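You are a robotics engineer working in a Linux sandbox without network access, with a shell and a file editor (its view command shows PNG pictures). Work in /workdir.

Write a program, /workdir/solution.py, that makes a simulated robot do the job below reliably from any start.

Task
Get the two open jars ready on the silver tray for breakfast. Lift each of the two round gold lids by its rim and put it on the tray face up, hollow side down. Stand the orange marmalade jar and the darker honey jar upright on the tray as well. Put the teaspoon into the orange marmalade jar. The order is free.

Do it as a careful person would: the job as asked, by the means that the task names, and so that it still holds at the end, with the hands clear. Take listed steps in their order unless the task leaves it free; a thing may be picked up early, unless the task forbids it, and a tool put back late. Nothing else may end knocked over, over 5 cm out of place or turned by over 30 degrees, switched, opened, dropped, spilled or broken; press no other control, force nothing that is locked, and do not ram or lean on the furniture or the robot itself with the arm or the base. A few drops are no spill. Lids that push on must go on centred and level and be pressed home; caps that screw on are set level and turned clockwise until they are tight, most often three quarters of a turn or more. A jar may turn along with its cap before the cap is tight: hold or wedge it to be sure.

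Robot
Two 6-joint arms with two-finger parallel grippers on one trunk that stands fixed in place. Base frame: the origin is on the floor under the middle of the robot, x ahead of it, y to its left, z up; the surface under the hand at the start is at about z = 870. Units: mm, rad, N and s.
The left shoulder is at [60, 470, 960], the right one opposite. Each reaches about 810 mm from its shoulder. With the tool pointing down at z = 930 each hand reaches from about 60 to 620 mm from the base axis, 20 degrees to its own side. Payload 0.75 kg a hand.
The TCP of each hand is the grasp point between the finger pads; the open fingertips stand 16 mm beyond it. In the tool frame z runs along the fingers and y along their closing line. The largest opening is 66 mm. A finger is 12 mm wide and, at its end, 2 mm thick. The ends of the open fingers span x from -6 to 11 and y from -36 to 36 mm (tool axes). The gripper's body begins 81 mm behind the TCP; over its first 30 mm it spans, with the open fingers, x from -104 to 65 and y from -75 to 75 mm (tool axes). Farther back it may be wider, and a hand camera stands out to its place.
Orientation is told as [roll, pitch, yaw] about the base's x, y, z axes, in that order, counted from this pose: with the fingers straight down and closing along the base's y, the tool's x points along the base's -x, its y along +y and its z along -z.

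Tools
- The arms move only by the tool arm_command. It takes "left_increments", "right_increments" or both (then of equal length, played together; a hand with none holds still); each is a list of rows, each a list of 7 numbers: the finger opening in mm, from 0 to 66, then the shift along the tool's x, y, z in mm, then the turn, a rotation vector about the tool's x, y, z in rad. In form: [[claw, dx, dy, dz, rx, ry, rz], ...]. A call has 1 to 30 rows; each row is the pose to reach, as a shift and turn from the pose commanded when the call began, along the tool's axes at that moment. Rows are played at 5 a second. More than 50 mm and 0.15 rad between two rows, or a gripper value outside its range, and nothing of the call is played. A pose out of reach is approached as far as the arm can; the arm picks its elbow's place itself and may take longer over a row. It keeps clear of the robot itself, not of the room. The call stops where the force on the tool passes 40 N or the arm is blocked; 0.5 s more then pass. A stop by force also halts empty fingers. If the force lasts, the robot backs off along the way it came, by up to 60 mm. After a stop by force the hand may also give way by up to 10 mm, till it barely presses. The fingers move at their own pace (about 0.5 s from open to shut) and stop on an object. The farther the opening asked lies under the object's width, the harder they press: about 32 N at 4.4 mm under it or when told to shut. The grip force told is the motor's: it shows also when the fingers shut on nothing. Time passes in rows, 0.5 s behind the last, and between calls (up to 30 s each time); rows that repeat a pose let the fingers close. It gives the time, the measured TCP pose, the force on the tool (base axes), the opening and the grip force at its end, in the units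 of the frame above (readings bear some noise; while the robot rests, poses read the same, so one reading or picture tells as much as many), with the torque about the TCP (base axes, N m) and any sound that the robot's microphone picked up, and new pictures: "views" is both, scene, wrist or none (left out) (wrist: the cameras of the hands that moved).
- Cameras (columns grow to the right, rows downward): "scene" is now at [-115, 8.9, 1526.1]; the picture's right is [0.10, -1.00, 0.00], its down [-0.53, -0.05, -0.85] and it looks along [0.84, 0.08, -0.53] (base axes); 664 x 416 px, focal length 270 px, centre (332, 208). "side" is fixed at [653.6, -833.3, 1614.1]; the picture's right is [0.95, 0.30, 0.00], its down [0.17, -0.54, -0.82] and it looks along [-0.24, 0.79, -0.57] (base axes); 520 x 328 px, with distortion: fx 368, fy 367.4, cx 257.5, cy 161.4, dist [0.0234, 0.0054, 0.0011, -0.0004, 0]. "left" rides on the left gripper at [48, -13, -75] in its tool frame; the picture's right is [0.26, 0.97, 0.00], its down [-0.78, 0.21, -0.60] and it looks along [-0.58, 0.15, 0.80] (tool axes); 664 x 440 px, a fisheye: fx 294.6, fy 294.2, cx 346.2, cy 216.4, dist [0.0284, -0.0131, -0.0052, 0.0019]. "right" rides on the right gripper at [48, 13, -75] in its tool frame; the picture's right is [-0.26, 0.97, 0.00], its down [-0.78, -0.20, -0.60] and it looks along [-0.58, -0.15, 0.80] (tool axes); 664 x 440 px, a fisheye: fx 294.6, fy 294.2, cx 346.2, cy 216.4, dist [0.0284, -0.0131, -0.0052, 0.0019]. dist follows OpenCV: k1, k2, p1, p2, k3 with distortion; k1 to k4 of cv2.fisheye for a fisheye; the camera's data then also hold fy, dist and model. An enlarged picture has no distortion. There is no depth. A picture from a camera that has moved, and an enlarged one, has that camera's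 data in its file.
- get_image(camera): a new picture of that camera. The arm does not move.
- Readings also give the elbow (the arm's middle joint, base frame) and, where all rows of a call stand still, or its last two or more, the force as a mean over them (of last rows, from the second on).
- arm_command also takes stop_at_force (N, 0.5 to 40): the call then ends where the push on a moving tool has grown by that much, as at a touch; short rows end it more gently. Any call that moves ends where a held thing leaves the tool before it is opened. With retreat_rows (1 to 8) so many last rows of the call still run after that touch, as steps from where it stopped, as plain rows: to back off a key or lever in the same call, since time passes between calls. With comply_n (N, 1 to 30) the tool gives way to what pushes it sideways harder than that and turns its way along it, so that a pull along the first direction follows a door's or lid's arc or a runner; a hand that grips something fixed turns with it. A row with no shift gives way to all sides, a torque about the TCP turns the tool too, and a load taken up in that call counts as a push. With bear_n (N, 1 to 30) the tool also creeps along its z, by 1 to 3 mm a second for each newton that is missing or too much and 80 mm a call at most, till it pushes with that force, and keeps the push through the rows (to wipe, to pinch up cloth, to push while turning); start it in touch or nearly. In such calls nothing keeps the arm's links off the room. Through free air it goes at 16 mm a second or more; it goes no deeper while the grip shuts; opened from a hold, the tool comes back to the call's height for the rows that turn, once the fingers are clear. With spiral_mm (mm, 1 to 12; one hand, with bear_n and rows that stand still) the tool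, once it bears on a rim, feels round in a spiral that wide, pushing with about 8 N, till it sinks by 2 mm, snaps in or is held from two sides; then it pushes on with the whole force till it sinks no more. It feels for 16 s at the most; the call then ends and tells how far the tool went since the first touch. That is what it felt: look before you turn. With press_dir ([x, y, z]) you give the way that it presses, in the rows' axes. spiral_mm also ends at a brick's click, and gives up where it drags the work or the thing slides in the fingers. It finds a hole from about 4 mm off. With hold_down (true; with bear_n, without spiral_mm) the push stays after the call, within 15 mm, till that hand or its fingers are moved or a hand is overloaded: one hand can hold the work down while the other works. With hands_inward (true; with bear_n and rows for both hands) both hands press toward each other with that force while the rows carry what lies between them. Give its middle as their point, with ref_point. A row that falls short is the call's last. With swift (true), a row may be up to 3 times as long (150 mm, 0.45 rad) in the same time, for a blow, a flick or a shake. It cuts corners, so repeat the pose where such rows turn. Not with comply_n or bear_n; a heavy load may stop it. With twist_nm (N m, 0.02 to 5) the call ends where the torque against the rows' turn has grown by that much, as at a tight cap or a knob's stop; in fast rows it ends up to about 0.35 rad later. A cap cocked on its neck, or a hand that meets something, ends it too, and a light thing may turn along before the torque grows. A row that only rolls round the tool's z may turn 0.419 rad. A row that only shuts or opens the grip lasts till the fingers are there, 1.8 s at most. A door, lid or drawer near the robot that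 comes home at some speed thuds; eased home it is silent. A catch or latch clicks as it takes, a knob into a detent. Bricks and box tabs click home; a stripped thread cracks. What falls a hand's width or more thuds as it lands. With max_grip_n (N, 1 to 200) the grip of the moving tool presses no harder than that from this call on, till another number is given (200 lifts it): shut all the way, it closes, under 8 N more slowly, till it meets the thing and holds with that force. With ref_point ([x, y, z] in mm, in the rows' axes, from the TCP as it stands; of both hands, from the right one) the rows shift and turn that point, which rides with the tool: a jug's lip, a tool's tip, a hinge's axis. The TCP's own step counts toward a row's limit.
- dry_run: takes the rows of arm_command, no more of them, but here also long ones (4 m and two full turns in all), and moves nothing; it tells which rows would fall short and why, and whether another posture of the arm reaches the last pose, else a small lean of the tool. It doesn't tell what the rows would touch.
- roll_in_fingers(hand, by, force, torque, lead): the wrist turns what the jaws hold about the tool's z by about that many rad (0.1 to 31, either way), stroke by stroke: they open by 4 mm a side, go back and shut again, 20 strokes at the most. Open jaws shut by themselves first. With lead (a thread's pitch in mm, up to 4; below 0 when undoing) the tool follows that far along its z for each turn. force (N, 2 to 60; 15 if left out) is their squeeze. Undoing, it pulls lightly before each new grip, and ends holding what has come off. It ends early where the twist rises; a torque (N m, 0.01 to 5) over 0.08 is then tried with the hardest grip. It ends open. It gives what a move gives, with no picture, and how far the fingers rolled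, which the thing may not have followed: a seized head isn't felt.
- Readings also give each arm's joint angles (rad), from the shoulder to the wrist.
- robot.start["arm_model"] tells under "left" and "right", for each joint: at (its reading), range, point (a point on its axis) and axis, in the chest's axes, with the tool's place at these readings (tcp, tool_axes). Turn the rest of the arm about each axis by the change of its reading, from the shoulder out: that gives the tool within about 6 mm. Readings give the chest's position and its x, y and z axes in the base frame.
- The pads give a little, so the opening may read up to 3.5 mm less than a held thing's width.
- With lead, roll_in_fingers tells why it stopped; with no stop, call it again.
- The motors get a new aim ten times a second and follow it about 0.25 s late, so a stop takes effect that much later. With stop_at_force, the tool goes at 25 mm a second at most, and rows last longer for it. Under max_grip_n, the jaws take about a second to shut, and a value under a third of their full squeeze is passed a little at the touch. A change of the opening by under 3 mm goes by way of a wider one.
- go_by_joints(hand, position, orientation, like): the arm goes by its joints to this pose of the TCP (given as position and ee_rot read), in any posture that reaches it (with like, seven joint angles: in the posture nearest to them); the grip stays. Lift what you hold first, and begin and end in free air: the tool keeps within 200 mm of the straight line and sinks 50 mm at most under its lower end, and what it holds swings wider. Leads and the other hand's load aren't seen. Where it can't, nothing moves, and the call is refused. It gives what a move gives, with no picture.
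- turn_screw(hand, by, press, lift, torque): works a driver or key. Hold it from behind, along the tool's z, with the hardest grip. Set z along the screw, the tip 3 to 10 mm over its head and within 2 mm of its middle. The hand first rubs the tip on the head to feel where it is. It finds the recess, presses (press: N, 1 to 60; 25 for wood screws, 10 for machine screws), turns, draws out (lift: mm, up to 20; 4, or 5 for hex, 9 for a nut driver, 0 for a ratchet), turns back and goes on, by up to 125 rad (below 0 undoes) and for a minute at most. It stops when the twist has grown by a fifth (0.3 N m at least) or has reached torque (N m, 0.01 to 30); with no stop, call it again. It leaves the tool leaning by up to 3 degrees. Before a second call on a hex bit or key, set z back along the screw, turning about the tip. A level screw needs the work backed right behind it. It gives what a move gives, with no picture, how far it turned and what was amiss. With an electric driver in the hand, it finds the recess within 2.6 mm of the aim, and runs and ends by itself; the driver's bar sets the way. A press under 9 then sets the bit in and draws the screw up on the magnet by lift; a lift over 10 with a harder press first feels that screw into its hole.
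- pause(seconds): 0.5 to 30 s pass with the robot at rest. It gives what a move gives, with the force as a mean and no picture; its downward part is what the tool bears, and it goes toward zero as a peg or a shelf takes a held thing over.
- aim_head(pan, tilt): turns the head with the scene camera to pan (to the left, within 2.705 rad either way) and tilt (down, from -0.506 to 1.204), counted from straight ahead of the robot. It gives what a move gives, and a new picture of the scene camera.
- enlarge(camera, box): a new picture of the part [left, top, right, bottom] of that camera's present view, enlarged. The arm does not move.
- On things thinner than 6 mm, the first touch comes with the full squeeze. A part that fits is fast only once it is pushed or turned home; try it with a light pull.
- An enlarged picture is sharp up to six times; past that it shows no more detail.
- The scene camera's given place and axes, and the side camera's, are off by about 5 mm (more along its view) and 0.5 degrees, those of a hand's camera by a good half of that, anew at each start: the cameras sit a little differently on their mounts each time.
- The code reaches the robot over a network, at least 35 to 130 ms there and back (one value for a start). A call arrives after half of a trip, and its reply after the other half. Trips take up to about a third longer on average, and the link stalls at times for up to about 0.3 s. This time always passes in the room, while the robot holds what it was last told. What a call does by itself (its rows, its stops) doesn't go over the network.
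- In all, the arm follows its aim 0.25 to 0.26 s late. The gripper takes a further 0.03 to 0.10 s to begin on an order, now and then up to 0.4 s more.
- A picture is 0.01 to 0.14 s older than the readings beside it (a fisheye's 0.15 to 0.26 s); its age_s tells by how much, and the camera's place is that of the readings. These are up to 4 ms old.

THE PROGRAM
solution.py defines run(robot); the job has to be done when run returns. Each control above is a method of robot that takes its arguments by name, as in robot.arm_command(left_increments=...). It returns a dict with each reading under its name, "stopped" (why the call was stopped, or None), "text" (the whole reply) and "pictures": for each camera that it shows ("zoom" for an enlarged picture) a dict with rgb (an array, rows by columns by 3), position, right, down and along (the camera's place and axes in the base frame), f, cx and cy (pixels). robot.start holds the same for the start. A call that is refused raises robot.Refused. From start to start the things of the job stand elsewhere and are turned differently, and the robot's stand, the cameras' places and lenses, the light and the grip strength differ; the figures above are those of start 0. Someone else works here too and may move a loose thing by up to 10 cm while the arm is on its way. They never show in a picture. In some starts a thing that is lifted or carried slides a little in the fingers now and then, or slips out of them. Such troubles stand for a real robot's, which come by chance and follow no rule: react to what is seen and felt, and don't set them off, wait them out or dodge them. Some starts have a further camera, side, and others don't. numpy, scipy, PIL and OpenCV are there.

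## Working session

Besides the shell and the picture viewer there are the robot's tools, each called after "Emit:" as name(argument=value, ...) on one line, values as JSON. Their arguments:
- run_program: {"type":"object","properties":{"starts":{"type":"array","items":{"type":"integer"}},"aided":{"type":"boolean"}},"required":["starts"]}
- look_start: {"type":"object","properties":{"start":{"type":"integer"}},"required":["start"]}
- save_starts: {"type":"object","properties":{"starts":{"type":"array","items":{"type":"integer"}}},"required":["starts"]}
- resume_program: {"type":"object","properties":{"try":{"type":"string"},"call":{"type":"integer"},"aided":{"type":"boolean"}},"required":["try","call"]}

Start 0 reads:
t: 0.0
left_position: [299.8, 189.1, 1159.9]
left_ee_rot: [0.009, 0.007, 0.0]
left_contact_force: [-0.6, 0.8, -0.4]
left_torque: [-0.07, -0.01, 0.01]
left_gripper_width: 65.8
left_grip_force: 0.1
left_joint angles: [0.864, 0.108, 0.0, 1.094, 0.0, 1.951, 0.862]
left_elbow: [119.3, 399.5, 1251.4]
right_position: [300.9, -469.6, 1158.0]
right_ee_rot: [0.002, 0.007, 0.001]
right_contact_force: [0.0, 0.0, 0.5]
right_torque: [0.01, 0.04, 0.0]
right_gripper_width: 66.4
right_grip_force: 0.0
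right_joint angles: [0.0, -0.335, 0.0, 1.585, 0.002, 1.901, -0.002]
right_elbow: [19.6, -471.1, 1262.7]
chest position: [-0.2, 0.1, 960.0]
chest axes: [[1.0, 0.0, 0.0], [0.0, 1.0, 0.0], [0.0, 0.0, 1.0]]
head pan, tilt: [0.096, 0.564]
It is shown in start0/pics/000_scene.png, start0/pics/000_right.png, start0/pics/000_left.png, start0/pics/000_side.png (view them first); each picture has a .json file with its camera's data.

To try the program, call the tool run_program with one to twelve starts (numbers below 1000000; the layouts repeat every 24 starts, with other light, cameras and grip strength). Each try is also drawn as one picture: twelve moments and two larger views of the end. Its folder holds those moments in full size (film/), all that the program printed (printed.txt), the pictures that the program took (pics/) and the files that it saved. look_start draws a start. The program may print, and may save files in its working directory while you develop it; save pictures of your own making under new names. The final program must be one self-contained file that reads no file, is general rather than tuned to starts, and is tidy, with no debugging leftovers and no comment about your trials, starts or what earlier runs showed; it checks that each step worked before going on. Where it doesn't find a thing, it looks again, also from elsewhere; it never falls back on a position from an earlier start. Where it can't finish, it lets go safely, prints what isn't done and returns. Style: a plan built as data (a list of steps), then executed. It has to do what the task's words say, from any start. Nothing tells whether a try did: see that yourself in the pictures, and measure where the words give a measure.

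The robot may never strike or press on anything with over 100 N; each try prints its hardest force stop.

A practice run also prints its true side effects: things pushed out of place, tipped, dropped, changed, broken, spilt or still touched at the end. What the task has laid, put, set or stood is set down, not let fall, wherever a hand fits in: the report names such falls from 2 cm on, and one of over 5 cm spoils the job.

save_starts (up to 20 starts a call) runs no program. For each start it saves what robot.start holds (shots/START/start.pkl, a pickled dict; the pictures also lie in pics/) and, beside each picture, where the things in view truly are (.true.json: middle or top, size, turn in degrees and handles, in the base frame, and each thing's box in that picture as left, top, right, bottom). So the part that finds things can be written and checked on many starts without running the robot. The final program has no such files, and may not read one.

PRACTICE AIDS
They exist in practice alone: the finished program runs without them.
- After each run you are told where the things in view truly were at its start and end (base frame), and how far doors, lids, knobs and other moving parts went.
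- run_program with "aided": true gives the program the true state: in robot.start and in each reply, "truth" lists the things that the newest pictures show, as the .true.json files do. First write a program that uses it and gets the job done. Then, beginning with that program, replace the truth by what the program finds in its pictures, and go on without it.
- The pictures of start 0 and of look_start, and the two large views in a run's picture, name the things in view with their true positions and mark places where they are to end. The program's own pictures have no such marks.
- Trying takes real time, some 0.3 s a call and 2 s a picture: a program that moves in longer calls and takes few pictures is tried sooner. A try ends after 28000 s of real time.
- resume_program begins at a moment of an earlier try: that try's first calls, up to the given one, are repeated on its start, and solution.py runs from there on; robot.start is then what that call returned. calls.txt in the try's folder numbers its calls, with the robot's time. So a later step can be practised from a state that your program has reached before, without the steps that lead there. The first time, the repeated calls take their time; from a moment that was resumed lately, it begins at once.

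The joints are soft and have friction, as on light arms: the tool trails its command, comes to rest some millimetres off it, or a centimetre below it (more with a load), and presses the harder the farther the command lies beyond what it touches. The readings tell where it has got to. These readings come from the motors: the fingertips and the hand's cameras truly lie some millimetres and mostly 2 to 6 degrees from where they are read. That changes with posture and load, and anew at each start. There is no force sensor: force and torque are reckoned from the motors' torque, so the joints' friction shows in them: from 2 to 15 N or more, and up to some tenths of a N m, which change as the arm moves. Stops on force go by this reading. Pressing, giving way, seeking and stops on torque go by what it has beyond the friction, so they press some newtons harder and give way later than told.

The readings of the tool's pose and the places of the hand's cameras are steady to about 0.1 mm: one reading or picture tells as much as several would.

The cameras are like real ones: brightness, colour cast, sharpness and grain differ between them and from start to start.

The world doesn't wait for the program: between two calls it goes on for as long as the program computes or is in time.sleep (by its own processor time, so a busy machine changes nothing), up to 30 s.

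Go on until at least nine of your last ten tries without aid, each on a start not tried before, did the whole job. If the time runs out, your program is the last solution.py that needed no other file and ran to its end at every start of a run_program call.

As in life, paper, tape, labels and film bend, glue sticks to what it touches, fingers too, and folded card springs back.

```bash
cd /workdir; ls -laR . | head -60; cat start0/pics/*.json; nproc; free -g; python3 -c "import numpy, scipy, cv2, PIL; print(numpy.__version__, scipy.__version__, cv2.__version__, PIL.__version__)"; python3 --version; pip list 2>/dev/null
```

```text
.:
total 16
drwxr-xr-x  4 agent agent 4096 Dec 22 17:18 .
drwxr-xr-x 22 root  root  4096 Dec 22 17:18 ..
drwxr-xr-x  2 agent agent 4096 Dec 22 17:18 pics
drwxr-xr-x  3 agent agent 4096 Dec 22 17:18 start0

./pics:
total 8
drwxr-xr-x 2 agent agent 4096 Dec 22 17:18 .
drwxr-xr-x 4 agent agent 4096 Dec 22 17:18 ..

./start0:
total 12
drwxr-xr-x 3 agent agent 4096 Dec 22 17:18 .
drwxr-xr-x 4 agent agent 4096 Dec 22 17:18 ..
drwxr-xr-x 2 agent agent 4096 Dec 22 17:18 pics

./start0/pics:
total 1216
drwxr-xr-x 2 agent agent   4096 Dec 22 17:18 .
drwxr-xr-x 3 agent agent   4096 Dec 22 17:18 ..
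-rw-r--r-- 1 agent agent    270 Jan  1  1970 000_left.json
-rw-r--r-- 1 agent agent 333222 Jan  1  1970 000_left.png
-rw-r--r-- 1 agent agent    275 Jan  1  1970 000_right.json
-rw-r--r-- 1 agent agent 319106 Jan  1  1970 000_right.png
-rw-r--r-- 1 agent agent    194 Jan  1  1970 000_scene.json
-rw-r--r-- 1 agent agent 342557 Jan  1  1970 000_scene.png
-rw-r--r-- 1 agent agent    272 Jan  1  1970 000_side.json
-rw-r--r-- 1 agent agent 217220 Jan  1  1970 000_side.png
{"position": [252.1, 175.3, 1235.0], "right": [-0.257, 0.9664, 0.0098], "down": [0.7798, 0.2013, 0.5928], "along": [0.5709, 0.16, -0.8053], "f": 294.6, "cx": 346.2, "cy": 216.4, "fy": 294.2, "dist": [0.0284, -0.0131, -0.0052, 0.0019], "model": "fisheye", "age_s": 0.204}{"position": [252.7, -457.7, 1232.2], "right": [0.2532, 0.9674, -0.001], "down": [0.7808, -0.2038, 0.5906], "along": [0.5711, -0.1504, -0.8069], "f": 294.6, "cx": 346.2, "cy": 216.4, "fy": 294.2, "dist": [0.0284, -0.0131, -0.0052, 0.0019], "model": "fisheye", "age_s": 0.186}{"position": [-115.0, 8.9, 1526.1], "right": [0.0961, -0.9954, 0.0], "down": [-0.5321, -0.0514, -0.8451], "along": [0.8412, 0.0812, -0.5346], "f": 269.6, "cx": 332.0, "cy": 208.0, "age_s": 0.05}{"position": [653.6, -833.3, 1614.1], "right": [0.955, 0.2966, 0.0], "down": [0.1687, -0.5432, -0.8225], "along": [-0.244, 0.7855, -0.5688], "f": 368.0, "cx": 257.5, "cy": 161.4, "fy": 367.4, "dist": [0.0234, 0.0054, 0.0011, -0.0004, 0], "model": "radial", "age_s": 0.081}2
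               total        used        free      shared  buff/cache   available
Mem:               3           0           3           0           0           3
Swap:              0           0           0
2.3.5 1.16.1 4.12.0 12.3.0
Python 3.13.15
```

View /workdir/start0/pics/000_scene.png

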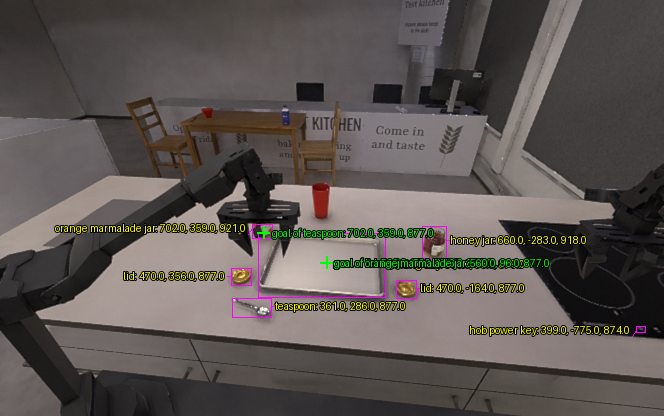

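View /workdir/start0/pics/000_right.png

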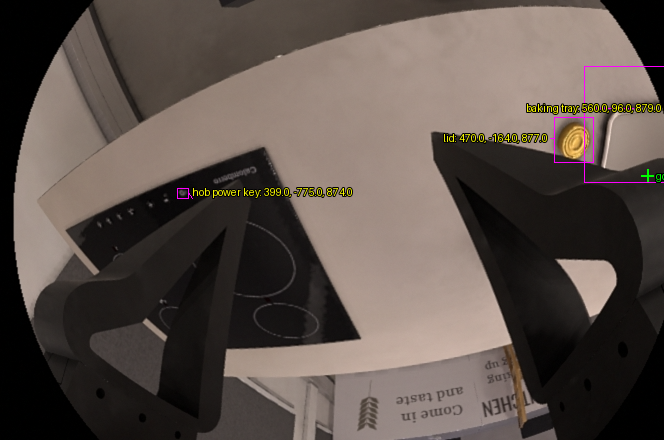

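View /workdir/start0/pics/000_left.png

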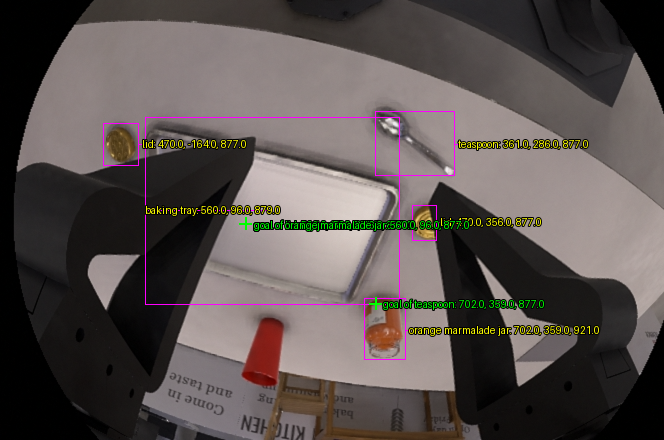

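View /workdir/start0/pics/000_side.png

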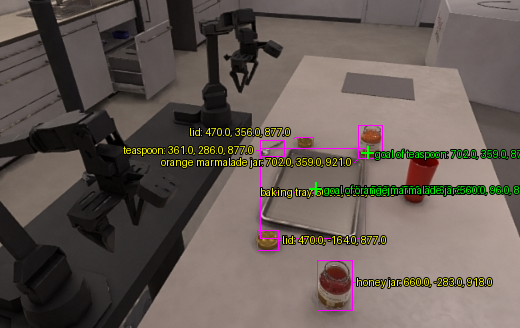

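Emit:
save_starts(starts=[0,1,2,3,4,5,6,7,8,9,10,11,12,13,14,15,16,17,18,19])

```text
shots/0: start.pkl, pics/000_scene.true.json, pics/000_right.true.json, pics/000_left.true.json, pics/000_side.true.json
shots/1: start.pkl, pics/000_scene.true.json, pics/000_right.true.json, pics/000_left.true.json, pics/000_side.true.json
shots/2: start.pkl, pics/000_scene.true.json, pics/000_right.true.json, pics/000_left.true.json, pics/000_side.true.json
shots/3: start.pkl, pics/000_scene.true.json, pics/000_right.true.json, pics/000_left.true.json, pics/000_side.true.json
shots/4: start.pkl, pics/000_scene.true.json, pics/000_right.true.json, pics/000_left.true.json, pics/000_side.true.json
shots/5: start.pkl, pics/000_scene.true.json, pics/000_right.true.json, pics/000_left.true.json, pics/000_side.true.json
shots/6: start.pkl, pics/000_scene.true.json, pics/000_right.true.json, pics/000_left.true.json, pics/000_side.true.json
shots/7: start.pkl, pics/000_scene.true.json, pics/000_right.true.json, pics/000_left.true.json, pics/000_side.true.json
shots/8: start.pkl, pics/000_scene.true.json, pics/000_right.true.json, pics/000_left.true.json, pics/000_side.true.json
shots/9: start.pkl, pics/000_scene.true.json, pics/000_right.true.json, pics/000_left.true.json, pics/000_side.true.json
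shots/10: start.pkl, pics/000_scene.true.json, pics/000_right.true.json, pics/000_left.true.json, pics/000_side.true.json
shots/11: start.pkl, pics/000_scene.true.json, pics/000_right.true.json, pics/000_left.true.json, pics/000_side.true.json
shots/12: start.pkl, pics/000_scene.true.json, pics/000_right.true.json, pics/000_left.true.json, pics/000_side.true.json
shots/13: start.pkl, pics/000_scene.true.json, pics/000_right.true.json, pics/000_left.true.json, pics/000_side.true.json
shots/14: start.pkl, pics/000_scene.true.json, pics/000_right.true.json, pics/000_left.true.json, pics/000_side.true.json
shots/15: start.pkl, pics/000_scene.true.json, pics/000_right.true.json, pics/000_left.true.json, pics/000_side.true.json
shots/16: start.pkl, pics/000_scene.true.json, pics/000_right.true.json, pics/000_left.true.json, pics/000_side.true.json
shots/17: start.pkl, pics/000_scene.true.json, pics/000_right.true.json, pics/000_left.true.json, pics/000_side.true.json
shots/18: start.pkl, pics/000_scene.true.json, pics/000_right.true.json, pics/000_left.true.json, pics/000_side.true.json
shots/19: start.pkl, pics/000_scene.true.json, pics/000_right.true.json, pics/000_left.true.json, pics/000_side.true.json
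```

```bash
cd /workdir; ls shots/0 shots/0/pics; cat shots/0/pics/000_scene.true.json; echo; cat shots/0/pics/000_left.true.json; echo; python3 -c "
import pickle
d=pickle.load(open('shots/0/start.pkl','rb'))
for k,v in d.items():
    if k=='pictures':
        for c,p in v.items():
            print(c,{a:(b if a!='rgb' else b.shape) for a,b in p.items()})
    else: print(k,':',v)
"
```

```text
shots/0:
pics
start.pkl

shots/0/pics:
000_left.json
000_left.png
000_left.true.json
000_right.json
000_right.png
000_right.true.json
000_scene.json
000_scene.png
000_scene.true.json
000_side.json
000_side.png
000_side.true.json
{"time_s": 0.0, "things": [{"name": "lid", "centre": [470.0, 356.0, 877.0], "size": [61.0, 61.0, 14.0], "yaw": -180.0, "tilt": 0, "foot_top_z": [870.0, 884.0], "box": [231, 268, 251, 285]}, {"name": "baking tray", "centre": [560.0, 96.0, 879.0], "size": [390.0, 270.0, 18.0], "yaw": -90.0, "tilt": 0, "foot_top_z": [870.0, 888.0], "box": [258, 233, 385, 297]}, {"name": "lid", "centre": [470.0, -164.0, 877.0], "size": [60.0, 59.0, 14.0], "yaw": -180.0, "tilt": 0, "foot_top_z": [870.0, 884.0], "box": [396, 280, 416, 298]}, {"name": "honey jar", "centre": [660.0, -283.0, 918.0], "size": [70.0, 70.0, 96.0], "yaw": -17.0, "tilt": 0, "foot_top_z": [870.0, 966.0], "box": [422, 226, 446, 258]}, {"name": "orange marmalade jar", "centre": [702.0, 359.0, 921.0], "size": [72.0, 72.0, 103.0], "yaw": 30.0, "tilt": 0, "foot_top_z": [870.0, 973.0], "box": [252, 224, 272, 238]}, {"name": "teaspoon", "centre": [361.0, 286.0, 877.0], "size": [140.0, 29.0, 14.0], "yaw": -111.0, "tilt": 0, "foot_top_z": [870.0, 884.0], "handles": [[368.0, 304.0, 877.0]], "box": [232, 298, 271, 317]}, {"name": "hob power key", "centre": [399.0, -775.0, 874.0], "handles": [[399.0, -775.0, 876.0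]], "moves": "slides", "axis": [0.0, 0.0, -1.0], "now": -0.0, "shut_open": [0.0, 2.0], "box": [636, 326, 645, 332]}]}
{"time_s": 0.0, "things": [{"name": "lid", "centre": [470.0, 356.0, 877.0], "size": [61.0, 61.0, 14.0], "yaw": -180.0, "tilt": 0, "foot_top_z": [870.0, 884.0], "box": [412, 205, 436, 240]}, {"name": "baking tray", "centre": [560.0, 96.0, 879.0], "size": [390.0, 270.0, 18.0], "yaw": -90.0, "tilt": 0, "foot_top_z": [870.0, 888.0], "box": [145, 117, 399, 304]}, {"name": "lid", "centre": [470.0, -164.0, 877.0], "size": [60.0, 59.0, 14.0], "yaw": -180.0, "tilt": 0, "foot_top_z": [870.0, 884.0], "box": [103, 123, 138, 165]}, {"name": "honey jar", "centre": [660.0, -283.0, 918.0], "size": [70.0, 70.0, 96.0], "yaw": -17.0, "tilt": 0, "foot_top_z": [870.0, 966.0]}, {"name": "orange marmalade jar", "centre": [702.0, 359.0, 921.0], "size": [72.0, 72.0, 103.0], "yaw": 30.0, "tilt": 0, "foot_top_z": [870.0, 973.0], "box": [364, 298, 405, 359]}, {"name": "teaspoon", "centre": [361.0, 286.0, 877.0], "size": [140.0, 29.0, 14.0], "yaw": -111.0, "tilt": 0, "foot_top_z": [870.0, 884.0], "handles": [[368.0, 304.0, 877.0]], "box": [375, 111, 454, 175]}, {"name": "hob power key", "centre": [399.0, -775.0, 874.0], "handles": [[399.0, -775.0, 876.0]], "moves": "slides", "axis": [0.0, 0.0, -1.0], "now": -0.0, "shut_open": [0.0, 2.0]}]}
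stopped : None
text : t: 0.0
left_position: [299.8, 189.1, 1159.9]
left_ee_rot: [0.009, 0.007, 0.0]
left_contact_force: [-0.6, 0.8, -0.4]
left_torque: [-0.07, -0.01, 0.01]
left_gripper_width: 65.8
left_grip_force: 0.1
left_joint angles: [0.864, 0.108, 0.0, 1.094, 0.0, 1.951, 0.862]
left_elbow: [119.3, 399.5, 1251.4]
right_position: [300.9, -469.6, 1158.0]
right_ee_rot: [0.002, 0.007, 0.001]
right_contact_force: [0.0, 0.0, 0.5]
right_torque: [0.01, 0.04, 0.0]
right_gripper_width: 66.4
right_grip_force: 0.0
right_joint angles: [0.0, -0.335, 0.0, 1.585, 0.002, 1.901, -0.002]
right_elbow: [19.6, -471.1, 1262.7]
chest position: [-0.2, 0.1, 960.0]
chest axes: [[1.0, 0.0, 0.0], [0.0, 1.0, 0.0], [0.0, 0.0, 1.0]]
head pan, tilt: [0.096, 0.564]
t : 0.0
left_position : [299.8, 189.1, 1159.9]
left_ee_rot : [0.009, 0.007, 0.0]
left_contact_force : [-0.6, 0.8, -0.4]
left_torque : [-0.07, -0.01, 0.01]
left_gripper_width : 65.8
left_grip_force : 0.1
left_joint angles : [0.864, 0.108, 0.0, 1.094, 0.0, 1.951, 0.862]
left_elbow : [119.3, 399.5, 1251.4]
right_position : [300.9, -469.6, 1158.0]
right_ee_rot : [0.002, 0.007, 0.001]
right_contact_force : [0.0, 0.0, 0.5]
right_torque : [0.01, 0.04, 0.0]
right_gripper_width : 66.4
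right_grip_force : 0.0
right_joint angles : [0.0, -0.335, 0.0, 1.585, 0.002, 1.901, -0.002]
right_elbow : [19.6, -471.1, 1262.7]
chest position : [-0.2, 0.1, 960.0]
chest axes : [[1.0, 0.0, 0.0], [0.0, 1.0, 0.0], [0.0, 0.0, 1.0]]
head pan, tilt : [0.096, 0.564]
scene {'position': array([-115. ,    8.9, 1526.1]), 'right': array([ 0.0961, -0.9954,  0.    ]), 'down': array([-0.5321, -0.0514, -0.8451]), 'along': array([ 0.8412,  0.0812, -0.5346]), 'f': 269.6, 'cx': 332.0, 'cy': 208.0, 'age_s': 0.05, 'rgb': (416, 664, 3)}
right {'position': array([ 252.7, -457.7, 1232.2]), 'right': array([ 0.2532,  0.9674, -0.001 ]), 'down': array([ 0.7808, -0.2038,  0.5906]), 'along': array([ 0.5711, -0.1504, -0.8069]), 'f': 294.6, 'cx': 346.2, 'cy': 216.4, 'fy': 294.2, 'dist': array([ 0.0284, -0.0131, -0.0052,  0.0019]), 'model': 'fisheye', 'age_s': 0.186, 'rgb': (440, 664, 3)}
left {'position': array([ 252.1,  175.3, 1235. ]), 'right': array([-0.257 ,  0.9664,  0.0098]), 'down': array([0.7798, 0.2013, 0.5928]), 'along': array([ 0.5709,  0.16  , -0.8053]), 'f': 294.6, 'cx': 346.2, 'cy': 216.4, 'fy': 294.2, 'dist': array([ 0.0284, -0.0131, -0.0052,  0.0019]), 'model': 'fisheye', 'age_s': 0.204, 'rgb': (440, 664, 3)}
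side {'position': array([ 653.6, -833.3, 1614.1]), 'right': array([0.955 , 0.2966, 0.    ]), 'down': array([ 0.1687, -0.5432, -0.8225]), 'along': array([-0.244 ,  0.7855, -0.5688]), 'f': 368.0, 'cx': 257.5, 'cy': 161.4, 'fy': 367.4, 'dist': array([ 0.0234,  0.0054,  0.0011, -0.0004,  0.    ]), 'model': 'radial', 'age_s': 0.081, 'rgb': (328, 520, 3)}
arm_model : {'left': {'at': [0.86359, 0.10891, 0.0, 1.09362, 0.00052, 1.95058, 0.86289], 'range': [[-3.05433, 3.05433], [-1.81514, 1.22173], [0.0, 0.0], [0.03491, 3.10669], [-3.05433, 3.05433], [-1.8326, 2.19911], [-3.05433, 3.05433]], 'point': [[60.0, 470.0, -48.0], [60.0, 470.0, 0.0], [60.0, 470.0, 0.0], [119.6, 400.2, 291.8], [240.9, 258.4, 363.8], [301.5, 187.5, 399.8], [300.7, 188.4, 295.0]], 'axis': [[0.0, 0.0, -1.0], [0.7602, 0.6497, 0.0], [0.0, 0.0, 0.0], [0.7602, 0.6497, 0.0], [-0.6061, 0.7092, -0.3601], [0.7603, 0.6496, -0.0004], [0.0078, -0.0085, 0.9999]], 'slides': [False, False, False, False, False, False, False], 'tcp': [300.0, 189.2, 200.0], 'tool_axes': [[-1.0, 0.0, 0.007], [0.0001, 1.0, 0.0085], [-0.007, 0.0085, -0.9999]]}, 'right': {'at': [0.00017, -0.33493, 0.0, 1.58441, 0.00105, 1.90014, -0.00244], 'range': [[-3.05433, 3.05433], [-1.81514, 1.22173], [0.0, 0.0], [0.03491, 3.10669], [-3.05433, 3.05433], [-1.8326, 2.19911], [-3.05433, 3.05433]], 'point': [[60.0, -470.0, -48.1], [60.0, -470.0, 0.0], [60.0, -470.0, 0.0], [17.7, -470.0, 302.9], [207.4, -470.0, 366.0], [302.3, -470.0, 397.6], [301.5, -469.8, 292.9]], 'axis': [[0.0, 0.0, 1.0], [-0.0002, 1.0, 0.0], [0.0, 0.0, 0.0], [-0.0002, 1.0, 0.0], [0.9489, 0.0002, 0.3157], [-0.0005, 1.0, 0.0011], [-0.0081, 0.0011, -1.0]], 'slides': [False, False, False, False, False, False, False], 'tcp': [300.8, -469.7, 197.9], 'tool_axes': [[-1.0, -0.0021, 0.0073], [-0.0021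, 1.0, 0.0011], [-0.0073, 0.0011, -1.0]]}}
```

Emit:
save_starts(starts=[20,21,22,23,24,25,26,27,28,29,30,31,32,33,34,35,36,37,38,39])

```text
shots/20: start.pkl, pics/000_scene.true.json, pics/000_right.true.json, pics/000_left.true.json, pics/000_side.true.json
shots/21: start.pkl, pics/000_scene.true.json, pics/000_right.true.json, pics/000_left.true.json, pics/000_side.true.json
shots/22: start.pkl, pics/000_scene.true.json, pics/000_right.true.json, pics/000_left.true.json, pics/000_side.true.json
shots/23: start.pkl, pics/000_scene.true.json, pics/000_right.true.json, pics/000_left.true.json, pics/000_side.true.json
shots/24: start.pkl, pics/000_scene.true.json, pics/000_right.true.json, pics/000_left.true.json, pics/000_side.true.json
shots/25: start.pkl, pics/000_scene.true.json, pics/000_right.true.json, pics/000_left.true.json, pics/000_side.true.json
shots/26: start.pkl, pics/000_scene.true.json, pics/000_right.true.json, pics/000_left.true.json, pics/000_side.true.json
shots/27: start.pkl, pics/000_scene.true.json, pics/000_right.true.json, pics/000_left.true.json, pics/000_side.true.json
shots/28: start.pkl, pics/000_scene.true.json, pics/000_right.true.json, pics/000_left.true.json, pics/000_side.true.json
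shots/29: start.pkl, pics/000_scene.true.json, pics/000_right.true.json, pics/000_left.true.json, pics/000_side.true.json
shots/30: start.pkl, pics/000_scene.true.json, pics/000_right.true.json, pics/000_left.true.json, pics/000_side.true.json
shots/31: start.pkl, pics/000_scene.true.json, pics/000_right.true.json, pics/000_left.true.json, pics/000_side.true.json
shots/32: start.pkl, pics/000_scene.true.json, pics/000_right.true.json, pics/000_left.true.json, pics/000_side.true.json
shots/33: start.pkl, pics/000_scene.true.json, pics/000_right.true.json, pics/000_left.true.json, pics/000_side.true.json
shots/34: start.pkl, pics/000_scene.true.json, pics/000_right.true.json, pics/000_left.true.json, pics/000_side.true.json
shots/35: start.pkl, pics/000_scene.true.json, pics/000_right.true.json, pics/000_left.true.json, pics/000_side.true.json
shots/36: start.pkl, pics/000_scene.true.json, pics/000_right.true.json, pics/000_left.true.json, pics/000_side.true.json
shots/37: start.pkl, pics/000_scene.true.json, pics/000_right.true.json, pics/000_left.true.json, pics/000_side.true.json
shots/38: start.pkl, pics/000_scene.true.json, pics/000_right.true.json, pics/000_left.true.json, pics/000_side.true.json
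shots/39: start.pkl, pics/000_scene.true.json, pics/000_right.true.json, pics/000_left.true.json, pics/000_side.true.json
```

```bash
cd /workdir; mkdir -p dev; cat > dev/list.py <<'E'
import json,pickle,sys
for s in range(40):
    d=pickle.load(open(f'shots/{s}/start.pkl','rb'))
    T=json.load(open(f'shots/{s}/pics/000_scene.true.json'))['things']
    print(s, list(d['pictures']), d['left_position'], d['right_position'], d['head pan, tilt'], d['pictures']['scene']['position'], d['pictures']['scene']['f'], d['chest position'])
    if s<26:
      for t in T:
        print('    ',t['name'],t['centre'],t.get('size'),t.get('yaw'),t.get('tilt'),t.get('handles',''))
E
python3 dev/list.py
python3 - <<'E'
from PIL import Image
import pickle
for k in range(2):
    W=Image.new('RGB',(664*3,416*4))
    for i in range(12):
        d=pickle.load(open(f'/workdir/shots/{k*12+i}/start.pkl','rb'))
        W.paste(Image.fromarray(d['pictures']['scene']['rgb']),(664*(i%3),416*(i//3)))
    W.save(f'/workdir/dev/scenes{k}.png')
E
```

```text
0 ['scene', 'right', 'left', 'side'] [299.8, 189.1, 1159.9] [300.9, -469.6, 1158.0] [0.096, 0.564] [-115.     8.9 1526.1] 269.6 [-0.2, 0.1, 960.0]
     lid [470.0, 356.0, 877.0] [61.0, 61.0, 14.0] -180.0 0 
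     baking tray [560.0, 96.0, 879.0] [390.0, 270.0, 18.0] -90.0 0 
     lid [470.0, -164.0, 877.0] [60.0, 59.0, 14.0] -180.0 0 
     honey jar [660.0, -283.0, 918.0] [70.0, 70.0, 96.0] -17.0 0 
     orange marmalade jar [702.0, 359.0, 921.0] [72.0, 72.0, 103.0] 30.0 0 
     teaspoon [361.0, 286.0, 877.0] [140.0, 29.0, 14.0] -111.0 0 [[368.0, 304.0, 877.0]]
     hob power key [399.0, -775.0, 874.0] None None None [[399.0, -775.0, 876.0]]
1 ['scene', 'right', 'left', 'side'] [263.0, 123.5, 1159.5] [273.7, -95.9, 1158.6] [0.038, 0.675] [-118.4    3.4 1516. ] 261.9 [0.0, 0.1, 960.0]
     lid [470.0, 274.0, 877.0] [61.0, 61.0, 14.0] -180.0 0 
     baking tray [560.0, 14.0, 879.0] [390.0, 270.0, 18.0] -90.0 0 
     lid [470.0, -246.0, 877.0] [60.0, 59.0, 14.0] -180.0 0 
     honey jar [619.0, -357.0, 918.0] [70.0, 70.0, 96.0] 115.0 0 
     orange marmalade jar [709.0, 302.0, 921.0] [72.0, 72.0, 103.0] -144.0 0 
     teaspoon [325.0, 20.0, 877.0] [140.0, 29.0, 14.0] -54.0 0 [[314.0, 36.0, 877.0]]
2 ['scene', 'right', 'left', 'side'] [300.6, 469.9, 1158.4] [263.5, -121.7, 1159.2] [0.056, 0.714] [-120.     4.9 1512.6] 253.9 [-0.0, -0.0, 959.8]
     lid [470.0, 164.0, 877.0] [61.0, 61.0, 14.0] 180.0 0 
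     baking tray [596.0, -141.0, 879.0] [390.0, 270.0, 18.0] -3.0 0 
     lid [470.0, -356.0, 877.0] [60.0, 59.0, 14.0] 180.0 0 
     honey jar [666.0, -478.0, 918.0] [70.0, 70.0, 96.0] -40.0 0 
     orange marmalade jar [724.0, 230.0, 921.0] [72.0, 72.0, 103.0] -118.0 0 
     teaspoon [316.0, 86.0, 877.0] [140.0, 29.0, 14.0] 72.0 0 [[310.0, 67.0, 877.0]]
3 ['scene', 'right', 'left', 'side'] [300.2, 470.1, 1159.2] [316.9, -411.7, 1161.2] [-0.124, 0.878] [-128.6   -9.8 1499. ] 292.5 [-0.1, 0.2, 959.9]
     lid [470.0, -39.0, 877.0] [61.0, 61.0, 14.0] -180.0 0 
     baking tray [560.0, -299.0, 879.0] [390.0, 270.0, 18.0] -90.0 0 
     lid [470.0, -559.0, 877.0] [60.0, 59.0, 14.0] -180.0 0 
     honey jar [740.0, -561.0, 918.0] [70.0, 70.0, 96.0] -34.0 0 
     orange marmalade jar [627.0, 76.0, 921.0] [72.0, 72.0, 103.0] 118.0 0 
     teaspoon [310.0, -279.0, 877.0] [140.0, 29.0, 14.0] 61.0 0 [[301.0, -296.0, 877.0]]
4 ['scene', 'right', 'left', 'side'] [275.5, 92.4, 1159.0] [269.3, -107.8, 1159.6] [-0.152, 0.744] [-122.2  -13.  1510.1] 286.5 [-0.1, -0.1, 959.9]
     lid [470.0, 200.0, 877.0] [61.0, 61.0, 14.0] -180.0 0 
     baking tray [560.0, -60.0, 879.0] [390.0, 270.0, 18.0] -90.0 0 
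     lid [470.0, -320.0, 877.0] [60.0, 59.0, 14.0] -180.0 0 
     honey jar [639.0, -460.0, 918.0] [70.0, 70.0, 96.0] 69.0 0 
     orange marmalade jar [579.0, 256.0, 921.0] [72.0, 72.0, 103.0] -62.0 0 
     teaspoon [340.0, 93.0, 877.0] [140.0, 29.0, 14.0] -159.0 0 [[358.0, 100.0, 877.0]]
5 ['scene', 'right', 'left', 'side'] [276.9, 87.9, 1159.2] [261.4, -124.2, 1159.6] [0.161, 0.867] [-128.4   12.8 1499.9] 288.7 [0.1, 0.0, 960.0]
     lid [470.0, 205.0, 877.0] [61.0, 61.0, 14.0] 180.0 0 
     baking tray [560.0, -55.0, 879.0] [390.0, 270.0, 18.0] -90.0 0 
     lid [470.0, -315.0, 877.0] [60.0, 59.0, 14.0] 180.0 0 
     honey jar [584.0, -445.0, 918.0] [70.0, 70.0, 96.0] 123.0 0 
     orange marmalade jar [624.0, 350.0, 921.0] [72.0, 72.0, 103.0] -155.0 0 
     teaspoon [327.0, -49.0, 877.0] [140.0, 29.0, 14.0] 44.0 0 [[313.0, -63.0, 877.0]]
6 ['scene', 'right', 'left', 'side'] [279.6, 79.7, 1159.0] [259.5, -129.6, 1159.8] [0.031, 0.918] [-130.4    2.5 1495.9] 290.5 [0.1, -0.0, 960.0]
     lid [470.0, 142.0, 877.0] [61.0, 61.0, 14.0] 180.0 0 
     baking tray [584.0, -129.0, 879.0] [390.0, 270.0, 18.0] 91.0 0 
     lid [470.0, -378.0, 877.0] [60.0, 59.0, 14.0] 180.0 0 
     honey jar [557.0, -466.0, 918.0] [70.0, 70.0, 96.0] 18.0 0 
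     orange marmalade jar [615.0, 244.0, 921.0] [72.0, 72.0, 103.0] 155.0 0 
     teaspoon [340.0, 38.0, 877.0] [140.0, 29.0, 14.0] 170.0 0 [[359.0, 35.0, 877.0]]
7 ['scene', 'right', 'left', 'side'] [261.7, 125.3, 1159.6] [260.1, -128.1, 1159.5] [0.136, 0.841] [-126.8   11.  1501.9] 279.2 [0.0, 0.0, 960.0]
     lid [470.0, 212.0, 877.0] [61.0, 61.0, 14.0] 180.0 0 
     baking tray [560.0, -48.0, 879.0] [390.0, 270.0, 18.0] -90.0 0 
     lid [470.0, -308.0, 877.0] [60.0, 59.0, 14.0] 180.0 0 
     honey jar [746.0, -283.0, 918.0] [70.0, 70.0, 96.0] -2.0 0 
     orange marmalade jar [734.0, 234.0, 921.0] [72.0, 72.0, 103.0] -39.0 0 
     teaspoon [318.0, 116.0, 877.0] [140.0, 29.0, 14.0] 47.0 0 [[305.0, 102.0, 877.0]]
8 ['scene', 'right', 'left', 'side'] [298.4, 293.6, 1183.5] [300.8, -470.5, 1158.1] [0.291, 0.785] [-126.7   24.1 1506.5] 298.4 [0.1, -0.0, 960.2]
     lid [470.0, 453.0, 877.0] [61.0, 61.0, 14.0] -180.0 0 
     baking tray [560.0, 193.0, 879.0] [390.0, 270.0, 18.0] -90.0 0 
     lid [470.0, -67.0, 877.0] [60.0, 59.0, 14.0] -180.0 0 
     honey jar [562.0, -149.0, 918.0] [70.0, 70.0, 96.0] 68.0 0 
     orange marmalade jar [734.0, 457.0, 921.0] [72.0, 72.0, 103.0] 32.0 0 
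     teaspoon [366.0, 151.0, 877.0] [140.0, 29.0, 14.0] -89.0 0 [[366.0, 170.0, 877.0]]
9 ['scene', 'right', 'left', 'side'] [263.4, 122.1, 1160.0] [268.4, -110.3, 1159.7] [0.082, 0.693] [-119.3    7.3 1514.5] 256.4 [0.1, 0.1, 960.1]
     lid [470.0, 240.0, 877.0] [61.0, 61.0, 14.0] 180.0 0 
     baking tray [560.0, -20.0, 879.0] [390.0, 270.0, 18.0] -90.0 0 
     lid [470.0, -280.0, 877.0] [60.0, 59.0, 14.0] 180.0 0 
     honey jar [637.0, -335.0, 918.0] [70.0, 70.0, 96.0] -61.0 0 
     orange marmalade jar [560.0, 316.0, 921.0] [72.0, 72.0, 103.0] 70.0 0 
     teaspoon [359.0, 206.0, 877.0] [140.0, 29.0, 14.0] -91.0 0 [[359.0, 225.0, 877.0]]
10 ['scene', 'right', 'left', 'side'] [281.6, 214.6, 1160.2] [300.3, -470.0, 1158.5] [-0.075, 0.806] [-124.5   -6.2 1504.7] 335.5 [-0.0, 0.1, 960.0]
     lid [470.0, 355.0, 877.0] [61.0, 61.0, 14.0] -180.0 0 
     baking tray [571.0, 110.0, 879.0] [390.0, 270.0, 18.0] -87.0 0 
     lid [470.0, -165.0, 877.0] [60.0, 59.0, 14.0] -180.0 0 
     honey jar [653.0, -224.0, 918.0] [70.0, 70.0, 96.0] 177.0 0 
     orange marmalade jar [638.0, 389.0, 921.0] [72.0, 72.0, 103.0] -83.0 0 
     teaspoon [321.0, 130.0, 877.0] [140.0, 29.0, 14.0] 21.0 1 [[303.0, 123.0, 877.0]]
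11 ['scene', 'right', 'left', 'side'] [300.9, 469.8, 1158.1] [266.7, -115.3, 1159.7] [-0.234, 0.761] [-124.   -19.8 1508.4] 329.3 [0.0, 0.1, 960.0]
     lid [470.0, 175.0, 877.0] [61.0, 61.0, 14.0] 180.0 0 
     baking tray [560.0, -85.0, 879.0] [390.0, 270.0, 18.0] -90.0 0 
     lid [470.0, -345.0, 877.0] [60.0, 59.0, 14.0] 180.0 0 
     honey jar [699.0, -341.0, 918.0] [70.0, 70.0, 96.0] -30.0 0 
     orange marmalade jar [697.0, 243.0, 921.0] [72.0, 72.0, 103.0] 43.0 0 
     teaspoon [348.0, 69.0, 877.0] [140.0, 29.0, 14.0] 50.0 0 [[336.0, 54.0, 877.0]]
12 ['scene', 'right', 'left', 'side'] [301.0, 469.6, 1189.7] [282.6, -308.7, 1193.3] [-0.576, 0.641] [-131.5  -49.  1519.2] 265.8 [-0.1, 0.3, 959.9]
     lid [470.0, -118.0, 877.0] [61.0, 61.0, 14.0] -180.0 0 
     baking tray [594.0, -372.0, 879.0] [390.0, 270.0, 18.0] -1.0 0 
     lid [470.0, -638.0, 877.0] [60.0, 59.0, 14.0] -180.0 0 
     honey jar [704.0, -616.0, 918.0] [70.0, 70.0, 96.0] 159.0 0 
     orange marmalade jar [695.0, -158.0, 921.0] [72.0, 72.0, 103.0] 154.0 0 
     teaspoon [286.0, -182.0, 877.0] [140.0, 29.0, 14.0] 91.0 0 [[286.0, -201.0, 877.0]]
13 ['scene', 'right', 'left', 'side'] [276.3, 221.8, 1160.6] [301.0, -469.8, 1158.2] [0.286, 0.829] [-128.7   23.1 1502.9] 286.3 [-0.0, 0.0, 960.0]
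     lid [520.0, 392.0, 877.0] [61.0, 61.0, 14.0] -180.0 0 
     baking tray [610.0, 132.0, 879.0] [390.0, 270.0, 18.0] -90.0 0 
     lid [520.0, -128.0, 877.0] [60.0, 59.0, 14.0] -180.0 0 
     honey jar [630.0, -176.0, 918.0] [70.0, 70.0, 96.0] -96.0 0 
     orange marmalade jar [631.0, 509.0, 921.0] [72.0, 72.0, 103.0] 145.0 0 
     teaspoon [389.0, 226.0, 877.0] [140.0, 29.0, 14.0] -112.0 0 [[396.0, 244.0, 877.0]]
14 ['scene', 'right', 'left', 'side'] [251.7, 144.9, 1184.4] [300.4, -470.0, 1157.9] [0.051, 0.649] [-117.4    4.5 1518.3] 324.8 [-0.1, -0.0, 960.1]
     lid [470.0, 342.0, 877.0] [61.0, 61.0, 14.0] -180.0 0 
     baking tray [560.0, 82.0, 879.0] [390.0, 270.0, 18.0] -90.0 0 
     lid [470.0, -178.0, 877.0] [60.0, 59.0, 14.0] -180.0 0 
     honey jar [656.0, -287.0, 918.0] [70.0, 70.0, 96.0] 75.0 0 
     orange marmalade jar [688.0, 419.0, 921.0] [72.0, 72.0, 103.0] -5.0 0 
     teaspoon [324.0, 110.0, 877.0] [140.0, 29.0, 14.0] -96.0 0 [[326.0, 129.0, 877.0]]
15 ['scene', 'right', 'left', 'side'] [304.4, 287.9, 1184.9] [300.4, -470.3, 1158.4] [0.443, 0.627] [-125.4   38.8 1520.3] 260.3 [-0.0, -0.2, 960.1]
     lid [470.0, 477.0, 877.0] [61.0, 61.0, 14.0] -180.0 0 
     baking tray [560.0, 217.0, 879.0] [390.0, 270.0, 18.0] -90.0 0 
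     lid [470.0, -43.0, 877.0] [60.0, 59.0, 14.0] -180.0 0 
     honey jar [601.0, -125.0, 918.0] [70.0, 70.0, 96.0] -55.0 0 
     orange marmalade jar [689.0, 482.0, 921.0] [72.0, 72.0, 103.0] -39.0 0 
     teaspoon [339.0, 337.0, 877.0] [140.0, 29.0, 14.0] 58.0 0 [[329.0, 321.0, 877.0]]
16 ['scene', 'right', 'left', 'side'] [286.1, 208.7, 1160.4] [300.2, -469.7, 1158.6] [0.15, 0.782] [-124.    12.5 1506.8] 256.3 [0.0, -0.0, 960.1]
     lid [520.0, 405.0, 877.0] [61.0, 61.0, 14.0] -180.0 0 
     baking tray [610.0, 145.0, 879.0] [390.0, 270.0, 18.0] -90.0 0 
     lid [520.0, -115.0, 877.0] [60.0, 59.0, 14.0] -180.0 0 
     honey jar [719.0, -130.0, 918.0] [70.0, 70.0, 96.0] -118.0 0 
     orange marmalade jar [727.0, 416.0, 921.0] [72.0, 72.0, 103.0] 5.0 0 
     teaspoon [397.0, 328.0, 877.0] [140.0, 29.0, 14.0] -106.0 0 [[402.0, 347.0, 877.0]]
17 ['scene', 'right', 'left', 'side'] [300.4, 469.8, 1158.0] [253.3, -142.3, 1159.4] [0.089, 0.871] [-127.9    7.1 1499.5] 315.8 [-0.0, -0.0, 960.0]
     lid [470.0, 158.0, 877.0] [61.0, 61.0, 14.0] 180.0 0 
     baking tray [569.0, -108.0, 879.0] [390.0, 270.0, 18.0] 88.0 0 
     lid [470.0, -362.0, 877.0] [60.0, 59.0, 14.0] 180.0 0 
     honey jar [650.0, -368.0, 918.0] [70.0, 70.0, 96.0] 165.0 0 
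     orange marmalade jar [645.0, 266.0, 921.0] [72.0, 72.0, 103.0] 33.0 0 
     teaspoon [332.0, -14.0, 877.0] [140.0, 29.0, 14.0] 24.0 0 [[314.0, -22.0, 877.0]]
18 ['scene', 'right', 'left', 'side'] [279.5, 218.2, 1160.7] [300.7, -470.0, 1158.5] [0.255, 0.908] [-132.2   19.5 1496.6] 291.9 [0.1, 0.1, 960.0]
     lid [470.0, 405.0, 877.0] [61.0, 61.0, 14.0] -180.0 0 
     baking tray [560.0, 145.0, 879.0] [390.0, 270.0, 18.0] -90.0 0 
     lid [470.0, -115.0, 877.0] [60.0, 59.0, 14.0] -180.0 0 
     honey jar [585.0, -166.0, 918.0] [70.0, 70.0, 96.0] 41.0 0 
     orange marmalade jar [568.0, 417.0, 921.0] [72.0, 72.0, 103.0] 58.0 0 
     teaspoon [328.0, 232.0, 877.0] [140.0, 29.0, 14.0] 17.0 0 [[309.0, 226.0, 877.0]]
19 ['scene', 'right', 'left', 'side'] [279.0, 218.4, 1160.8] [300.4, -470.3, 1158.4] [0.133, 0.585] [-116.    12.2 1524.3] 257.8 [-0.0, -0.2, 959.9]
     lid [470.0, 390.0, 877.0] [61.0, 61.0, 14.0] -180.0 0 
     baking tray [591.0, 104.0, 879.0] [390.0, 270.0, 18.0] 0.0 0 
     lid [470.0, -130.0, 877.0] [60.0, 59.0, 14.0] -180.0 0 
     honey jar [547.0, -251.0, 918.0] [70.0, 70.0, 96.0] 58.0 0 
     orange marmalade jar [572.0, 347.0, 921.0] [72.0, 72.0, 103.0] -107.0 0 
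     teaspoon [344.0, 84.0, 877.0] [140.0, 29.0, 14.0] -86.0 0 [[342.0, 103.0, 877.0]]
20 ['scene', 'right', 'left', 'side'] [290.1, 301.7, 1160.6] [300.2, -470.2, 1158.6] [0.096, 0.733] [-121.1    8.3 1511. ] 339.6 [0.0, -0.1, 959.9]
     lid [470.0, 402.0, 877.0] [61.0, 61.0, 14.0] -180.0 0 
     baking tray [543.0, 131.0, 879.0] [390.0, 270.0, 18.0] 3.0 0 
     lid [470.0, -118.0, 877.0] [60.0, 59.0, 14.0] -180.0 0 
     honey jar [555.0, -164.0, 918.0] [70.0, 70.0, 96.0] -79.0 0 
     orange marmalade jar [661.0, 397.0, 921.0] [72.0, 72.0, 103.0] 60.0 0 
     teaspoon [345.0, 365.0, 877.0] [140.0, 29.0, 14.0] 63.0 0 [[336.0, 348.0, 877.0]]
21 ['scene', 'right', 'left', 'side'] [297.5, 193.7, 1160.4] [300.4, -470.1, 1158.4] [0.3, 0.686] [-122.7   26.1 1515.1] 295.4 [0.1, 0.1, 959.8]
     lid [505.0, 310.0, 877.0] [61.0, 61.0, 14.0] -180.0 0 
     baking tray [595.0, 50.0, 879.0] [390.0, 270.0, 18.0] -90.0 0 
     lid [505.0, -210.0, 877.0] [60.0, 59.0, 14.0] -180.0 0 
     honey jar [746.0, -308.0, 918.0] [70.0, 70.0, 96.0] -29.0 0 
     orange marmalade jar [596.0, 424.0, 921.0] [72.0, 72.0, 103.0] -50.0 0 
     teaspoon [405.0, 68.0, 877.0] [140.0, 29.0, 14.0] 115.0 0 [[413.0, 50.0, 877.0]]
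22 ['scene', 'right', 'left', 'side'] [277.5, 219.8, 1160.1] [300.4, -469.9, 1158.2] [0.003, 0.86] [-1.2700e+02  3.0000e-01  1.5004e+03] 322.9 [0.1, -0.1, 960.0]
     lid [470.0, 361.0, 877.0] [61.0, 61.0, 14.0] -180.0 0 
     baking tray [560.0, 101.0, 879.0] [390.0, 270.0, 18.0] -90.0 0 
     lid [470.0, -159.0, 877.0] [60.0, 59.0, 14.0] -180.0 0 
     honey jar [695.0, -215.0, 918.0] [70.0, 70.0, 96.0] -108.0 0 
     orange marmalade jar [714.0, 420.0, 921.0] [72.0, 72.0, 103.0] -158.0 0 
     teaspoon [357.0, 38.0, 877.0] [140.0, 29.0, 14.0] -55.0 0 [[346.0, 54.0, 877.0]]
     hob power key [399.0, -675.0, 874.0] None None None [[399.0, -675.0, 876.0]]
     hob minus key [399.0, -715.0, 874.0] None None None [[399.0, -715.0, 876.0]]
     hob plus key [399.0, -755.0, 874.0] None None None [[399.0, -755.0, 876.0]]
23 ['scene', 'right', 'left', 'side'] [300.9, 470.1, 1158.3] [304.3, -181.8, 1159.5] [-0.033, 0.777] [-120.3   -2.8 1504.9] 329.5 [-0.2, 0.0, 960.0]
     lid [470.0, 149.0, 877.0] [61.0, 61.0, 14.0] 180.0 0 
     baking tray [586.0, -125.0, 879.0] [390.0, 270.0, 18.0] 3.0 0 
     lid [470.0, -371.0, 877.0] [60.0, 59.0, 14.0] 180.0 0 
     honey jar [667.0, -487.0, 918.0] [70.0, 70.0, 96.0] -66.0 0 
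     orange marmalade jar [706.0, 170.0, 921.0] [72.0, 72.0, 103.0] 79.0 0 
     teaspoon [338.0, 113.0, 877.0] [140.0, 29.0, 14.0] -152.0 0 [[355.0, 122.0, 877.0]]
24 ['scene', 'right', 'left', 'side'] [299.9, 189.3, 1160.3] [300.9, -469.6, 1157.8] [0.127, 0.735] [-121.5   11.  1510.9] 330.5 [0.0, 0.0, 960.2]
     lid [470.0, 356.0, 877.0] [61.0, 61.0, 14.0] -180.0 0 
     baking tray [560.0, 96.0, 879.0] [390.0, 270.0, 18.0] -90.0 0 
     lid [470.0, -164.0, 877.0] [60.0, 59.0, 14.0] -180.0 0 
     honey jar [660.0, -283.0, 918.0] [70.0, 70.0, 96.0] -17.0 0 
     orange marmalade jar [702.0, 359.0, 921.0] [72.0, 72.0, 103.0] 30.0 0 
     teaspoon [361.0, 286.0, 877.0] [140.0, 29.0, 14.0] -111.0 0 [[368.0, 304.0, 877.0]]
     hob power key [399.0, -775.0, 874.0] None None None [[399.0, -775.0, 876.0]]
25 ['scene', 'right', 'left', 'side'] [271.6, 103.5, 1159.0] [274.0, -95.9, 1158.7] [0.157, 0.881] [-129.2   12.3 1498.7] 249.9 [0.0, 0.0, 960.0]
     lid [470.0, 274.0, 877.0] [61.0, 61.0, 14.0] -180.0 0 
     baking tray [560.0, 14.0, 879.0] [390.0, 270.0, 18.0] -90.0 0 
     lid [470.0, -246.0, 877.0] [60.0, 59.0, 14.0] -180.0 0 
     honey jar [619.0, -357.0, 918.0] [70.0, 70.0, 96.0] 115.0 0 
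     orange marmalade jar [709.0, 302.0, 921.0] [72.0, 72.0, 103.0] -144.0 0 
     teaspoon [325.0, 20.0, 877.0] [140.0, 29.0, 14.0] -54.0 0 [[314.0, 36.0, 877.0]]
26 ['scene', 'right', 'left', 'side'] [268.1, 111.5, 1159.8] [262.4, -123.7, 1159.5] [0.075, 0.67] [-118.4    6.6 1516.4] 280.6 [-0.0, -0.1, 960.2]
27 ['scene', 'right', 'left', 'side'] [300.3, 470.3, 1158.2] [287.7, -304.2, 1200.1] [-0.182, 0.654] [-119.   -16.2 1517.8] 267.4 [-0.1, -0.1, 960.0]
28 ['scene', 'right', 'left', 'side'] [275.1, 93.1, 1158.9] [253.6, -140.0, 1159.9] [-0.213, 0.747] [-123.3  -18.1 1509.8] 288.3 [-0.1, 0.0, 960.1]
29 ['scene', 'right', 'left', 'side'] [276.6, 88.2, 1159.1] [264.5, -119.1, 1159.5] [-0.162, 0.834] [-126.7  -13.1 1502.5] 280.8 [-0.1, -0.2, 960.0]
30 ['scene', 'right', 'left', 'side'] [300.0, 470.2, 1158.4] [308.5, -175.0, 1159.8] [-0.222, 0.85] [-128.5  -17.7 1501.2] 295.7 [-0.0, 0.1, 959.9]
31 ['scene', 'right', 'left', 'side'] [265.3, 117.9, 1159.6] [259.8, -128.3, 1159.0] [-0.094, 0.923] [-131.    -7.2 1495.5] 271.8 [-0.1, 0.1, 959.7]
32 ['scene', 'right', 'left', 'side'] [289.9, 302.4, 1161.2] [300.7, -470.6, 1157.7] [0.119, 0.62] [-117.    10.6 1521. ] 259.0 [0.1, 0.1, 960.0]
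33 ['scene', 'right', 'left', 'side'] [257.4, 134.4, 1160.2] [278.7, -82.0, 1159.3] [-0.188, 0.904] [-130.8  -14.4 1497. ] 271.8 [-0.0, -0.0, 960.2]
34 ['scene', 'right', 'left', 'side'] [289.4, 204.9, 1160.1] [300.3, -470.0, 1158.5] [0.243, 0.848] [-128.8   19.4 1501.3] 287.8 [-0.1, 0.0, 960.2]
35 ['scene', 'right', 'left', 'side'] [269.5, 106.7, 1159.1] [268.9, -108.3, 1159.5] [-0.122, 0.745] [-121.9  -10.4 1510. ] 332.6 [0.0, 0.1, 960.0]
36 ['scene', 'right', 'left', 'side'] [300.3, 469.6, 1158.3] [303.7, -387.7, 1161.0] [-0.564, 0.789] [-136.3  -44.7 1506.2] 302.6 [0.0, 0.3, 960.0]
37 ['scene', 'right', 'left', 'side'] [269.8, 229.5, 1160.6] [300.8, -469.8, 1158.2] [0.257, 0.691] [-121.9   22.3 1514.6] 321.8 [0.1, -0.0, 959.9]
38 ['scene', 'right', 'left', 'side'] [301.2, 187.0, 1159.8] [300.3, -470.0, 1157.9] [-0.04, 0.695] [-119.2   -3.5 1514.2] 283.7 [0.1, -0.0, 960.0]
39 ['scene', 'right', 'left', 'side'] [323.0, 392.3, 1161.0] [300.5, -470.3, 1158.4] [0.295, 0.819] [-128.3   23.8 1503.8] 344.5 [-0.0, -0.1, 960.0]
```

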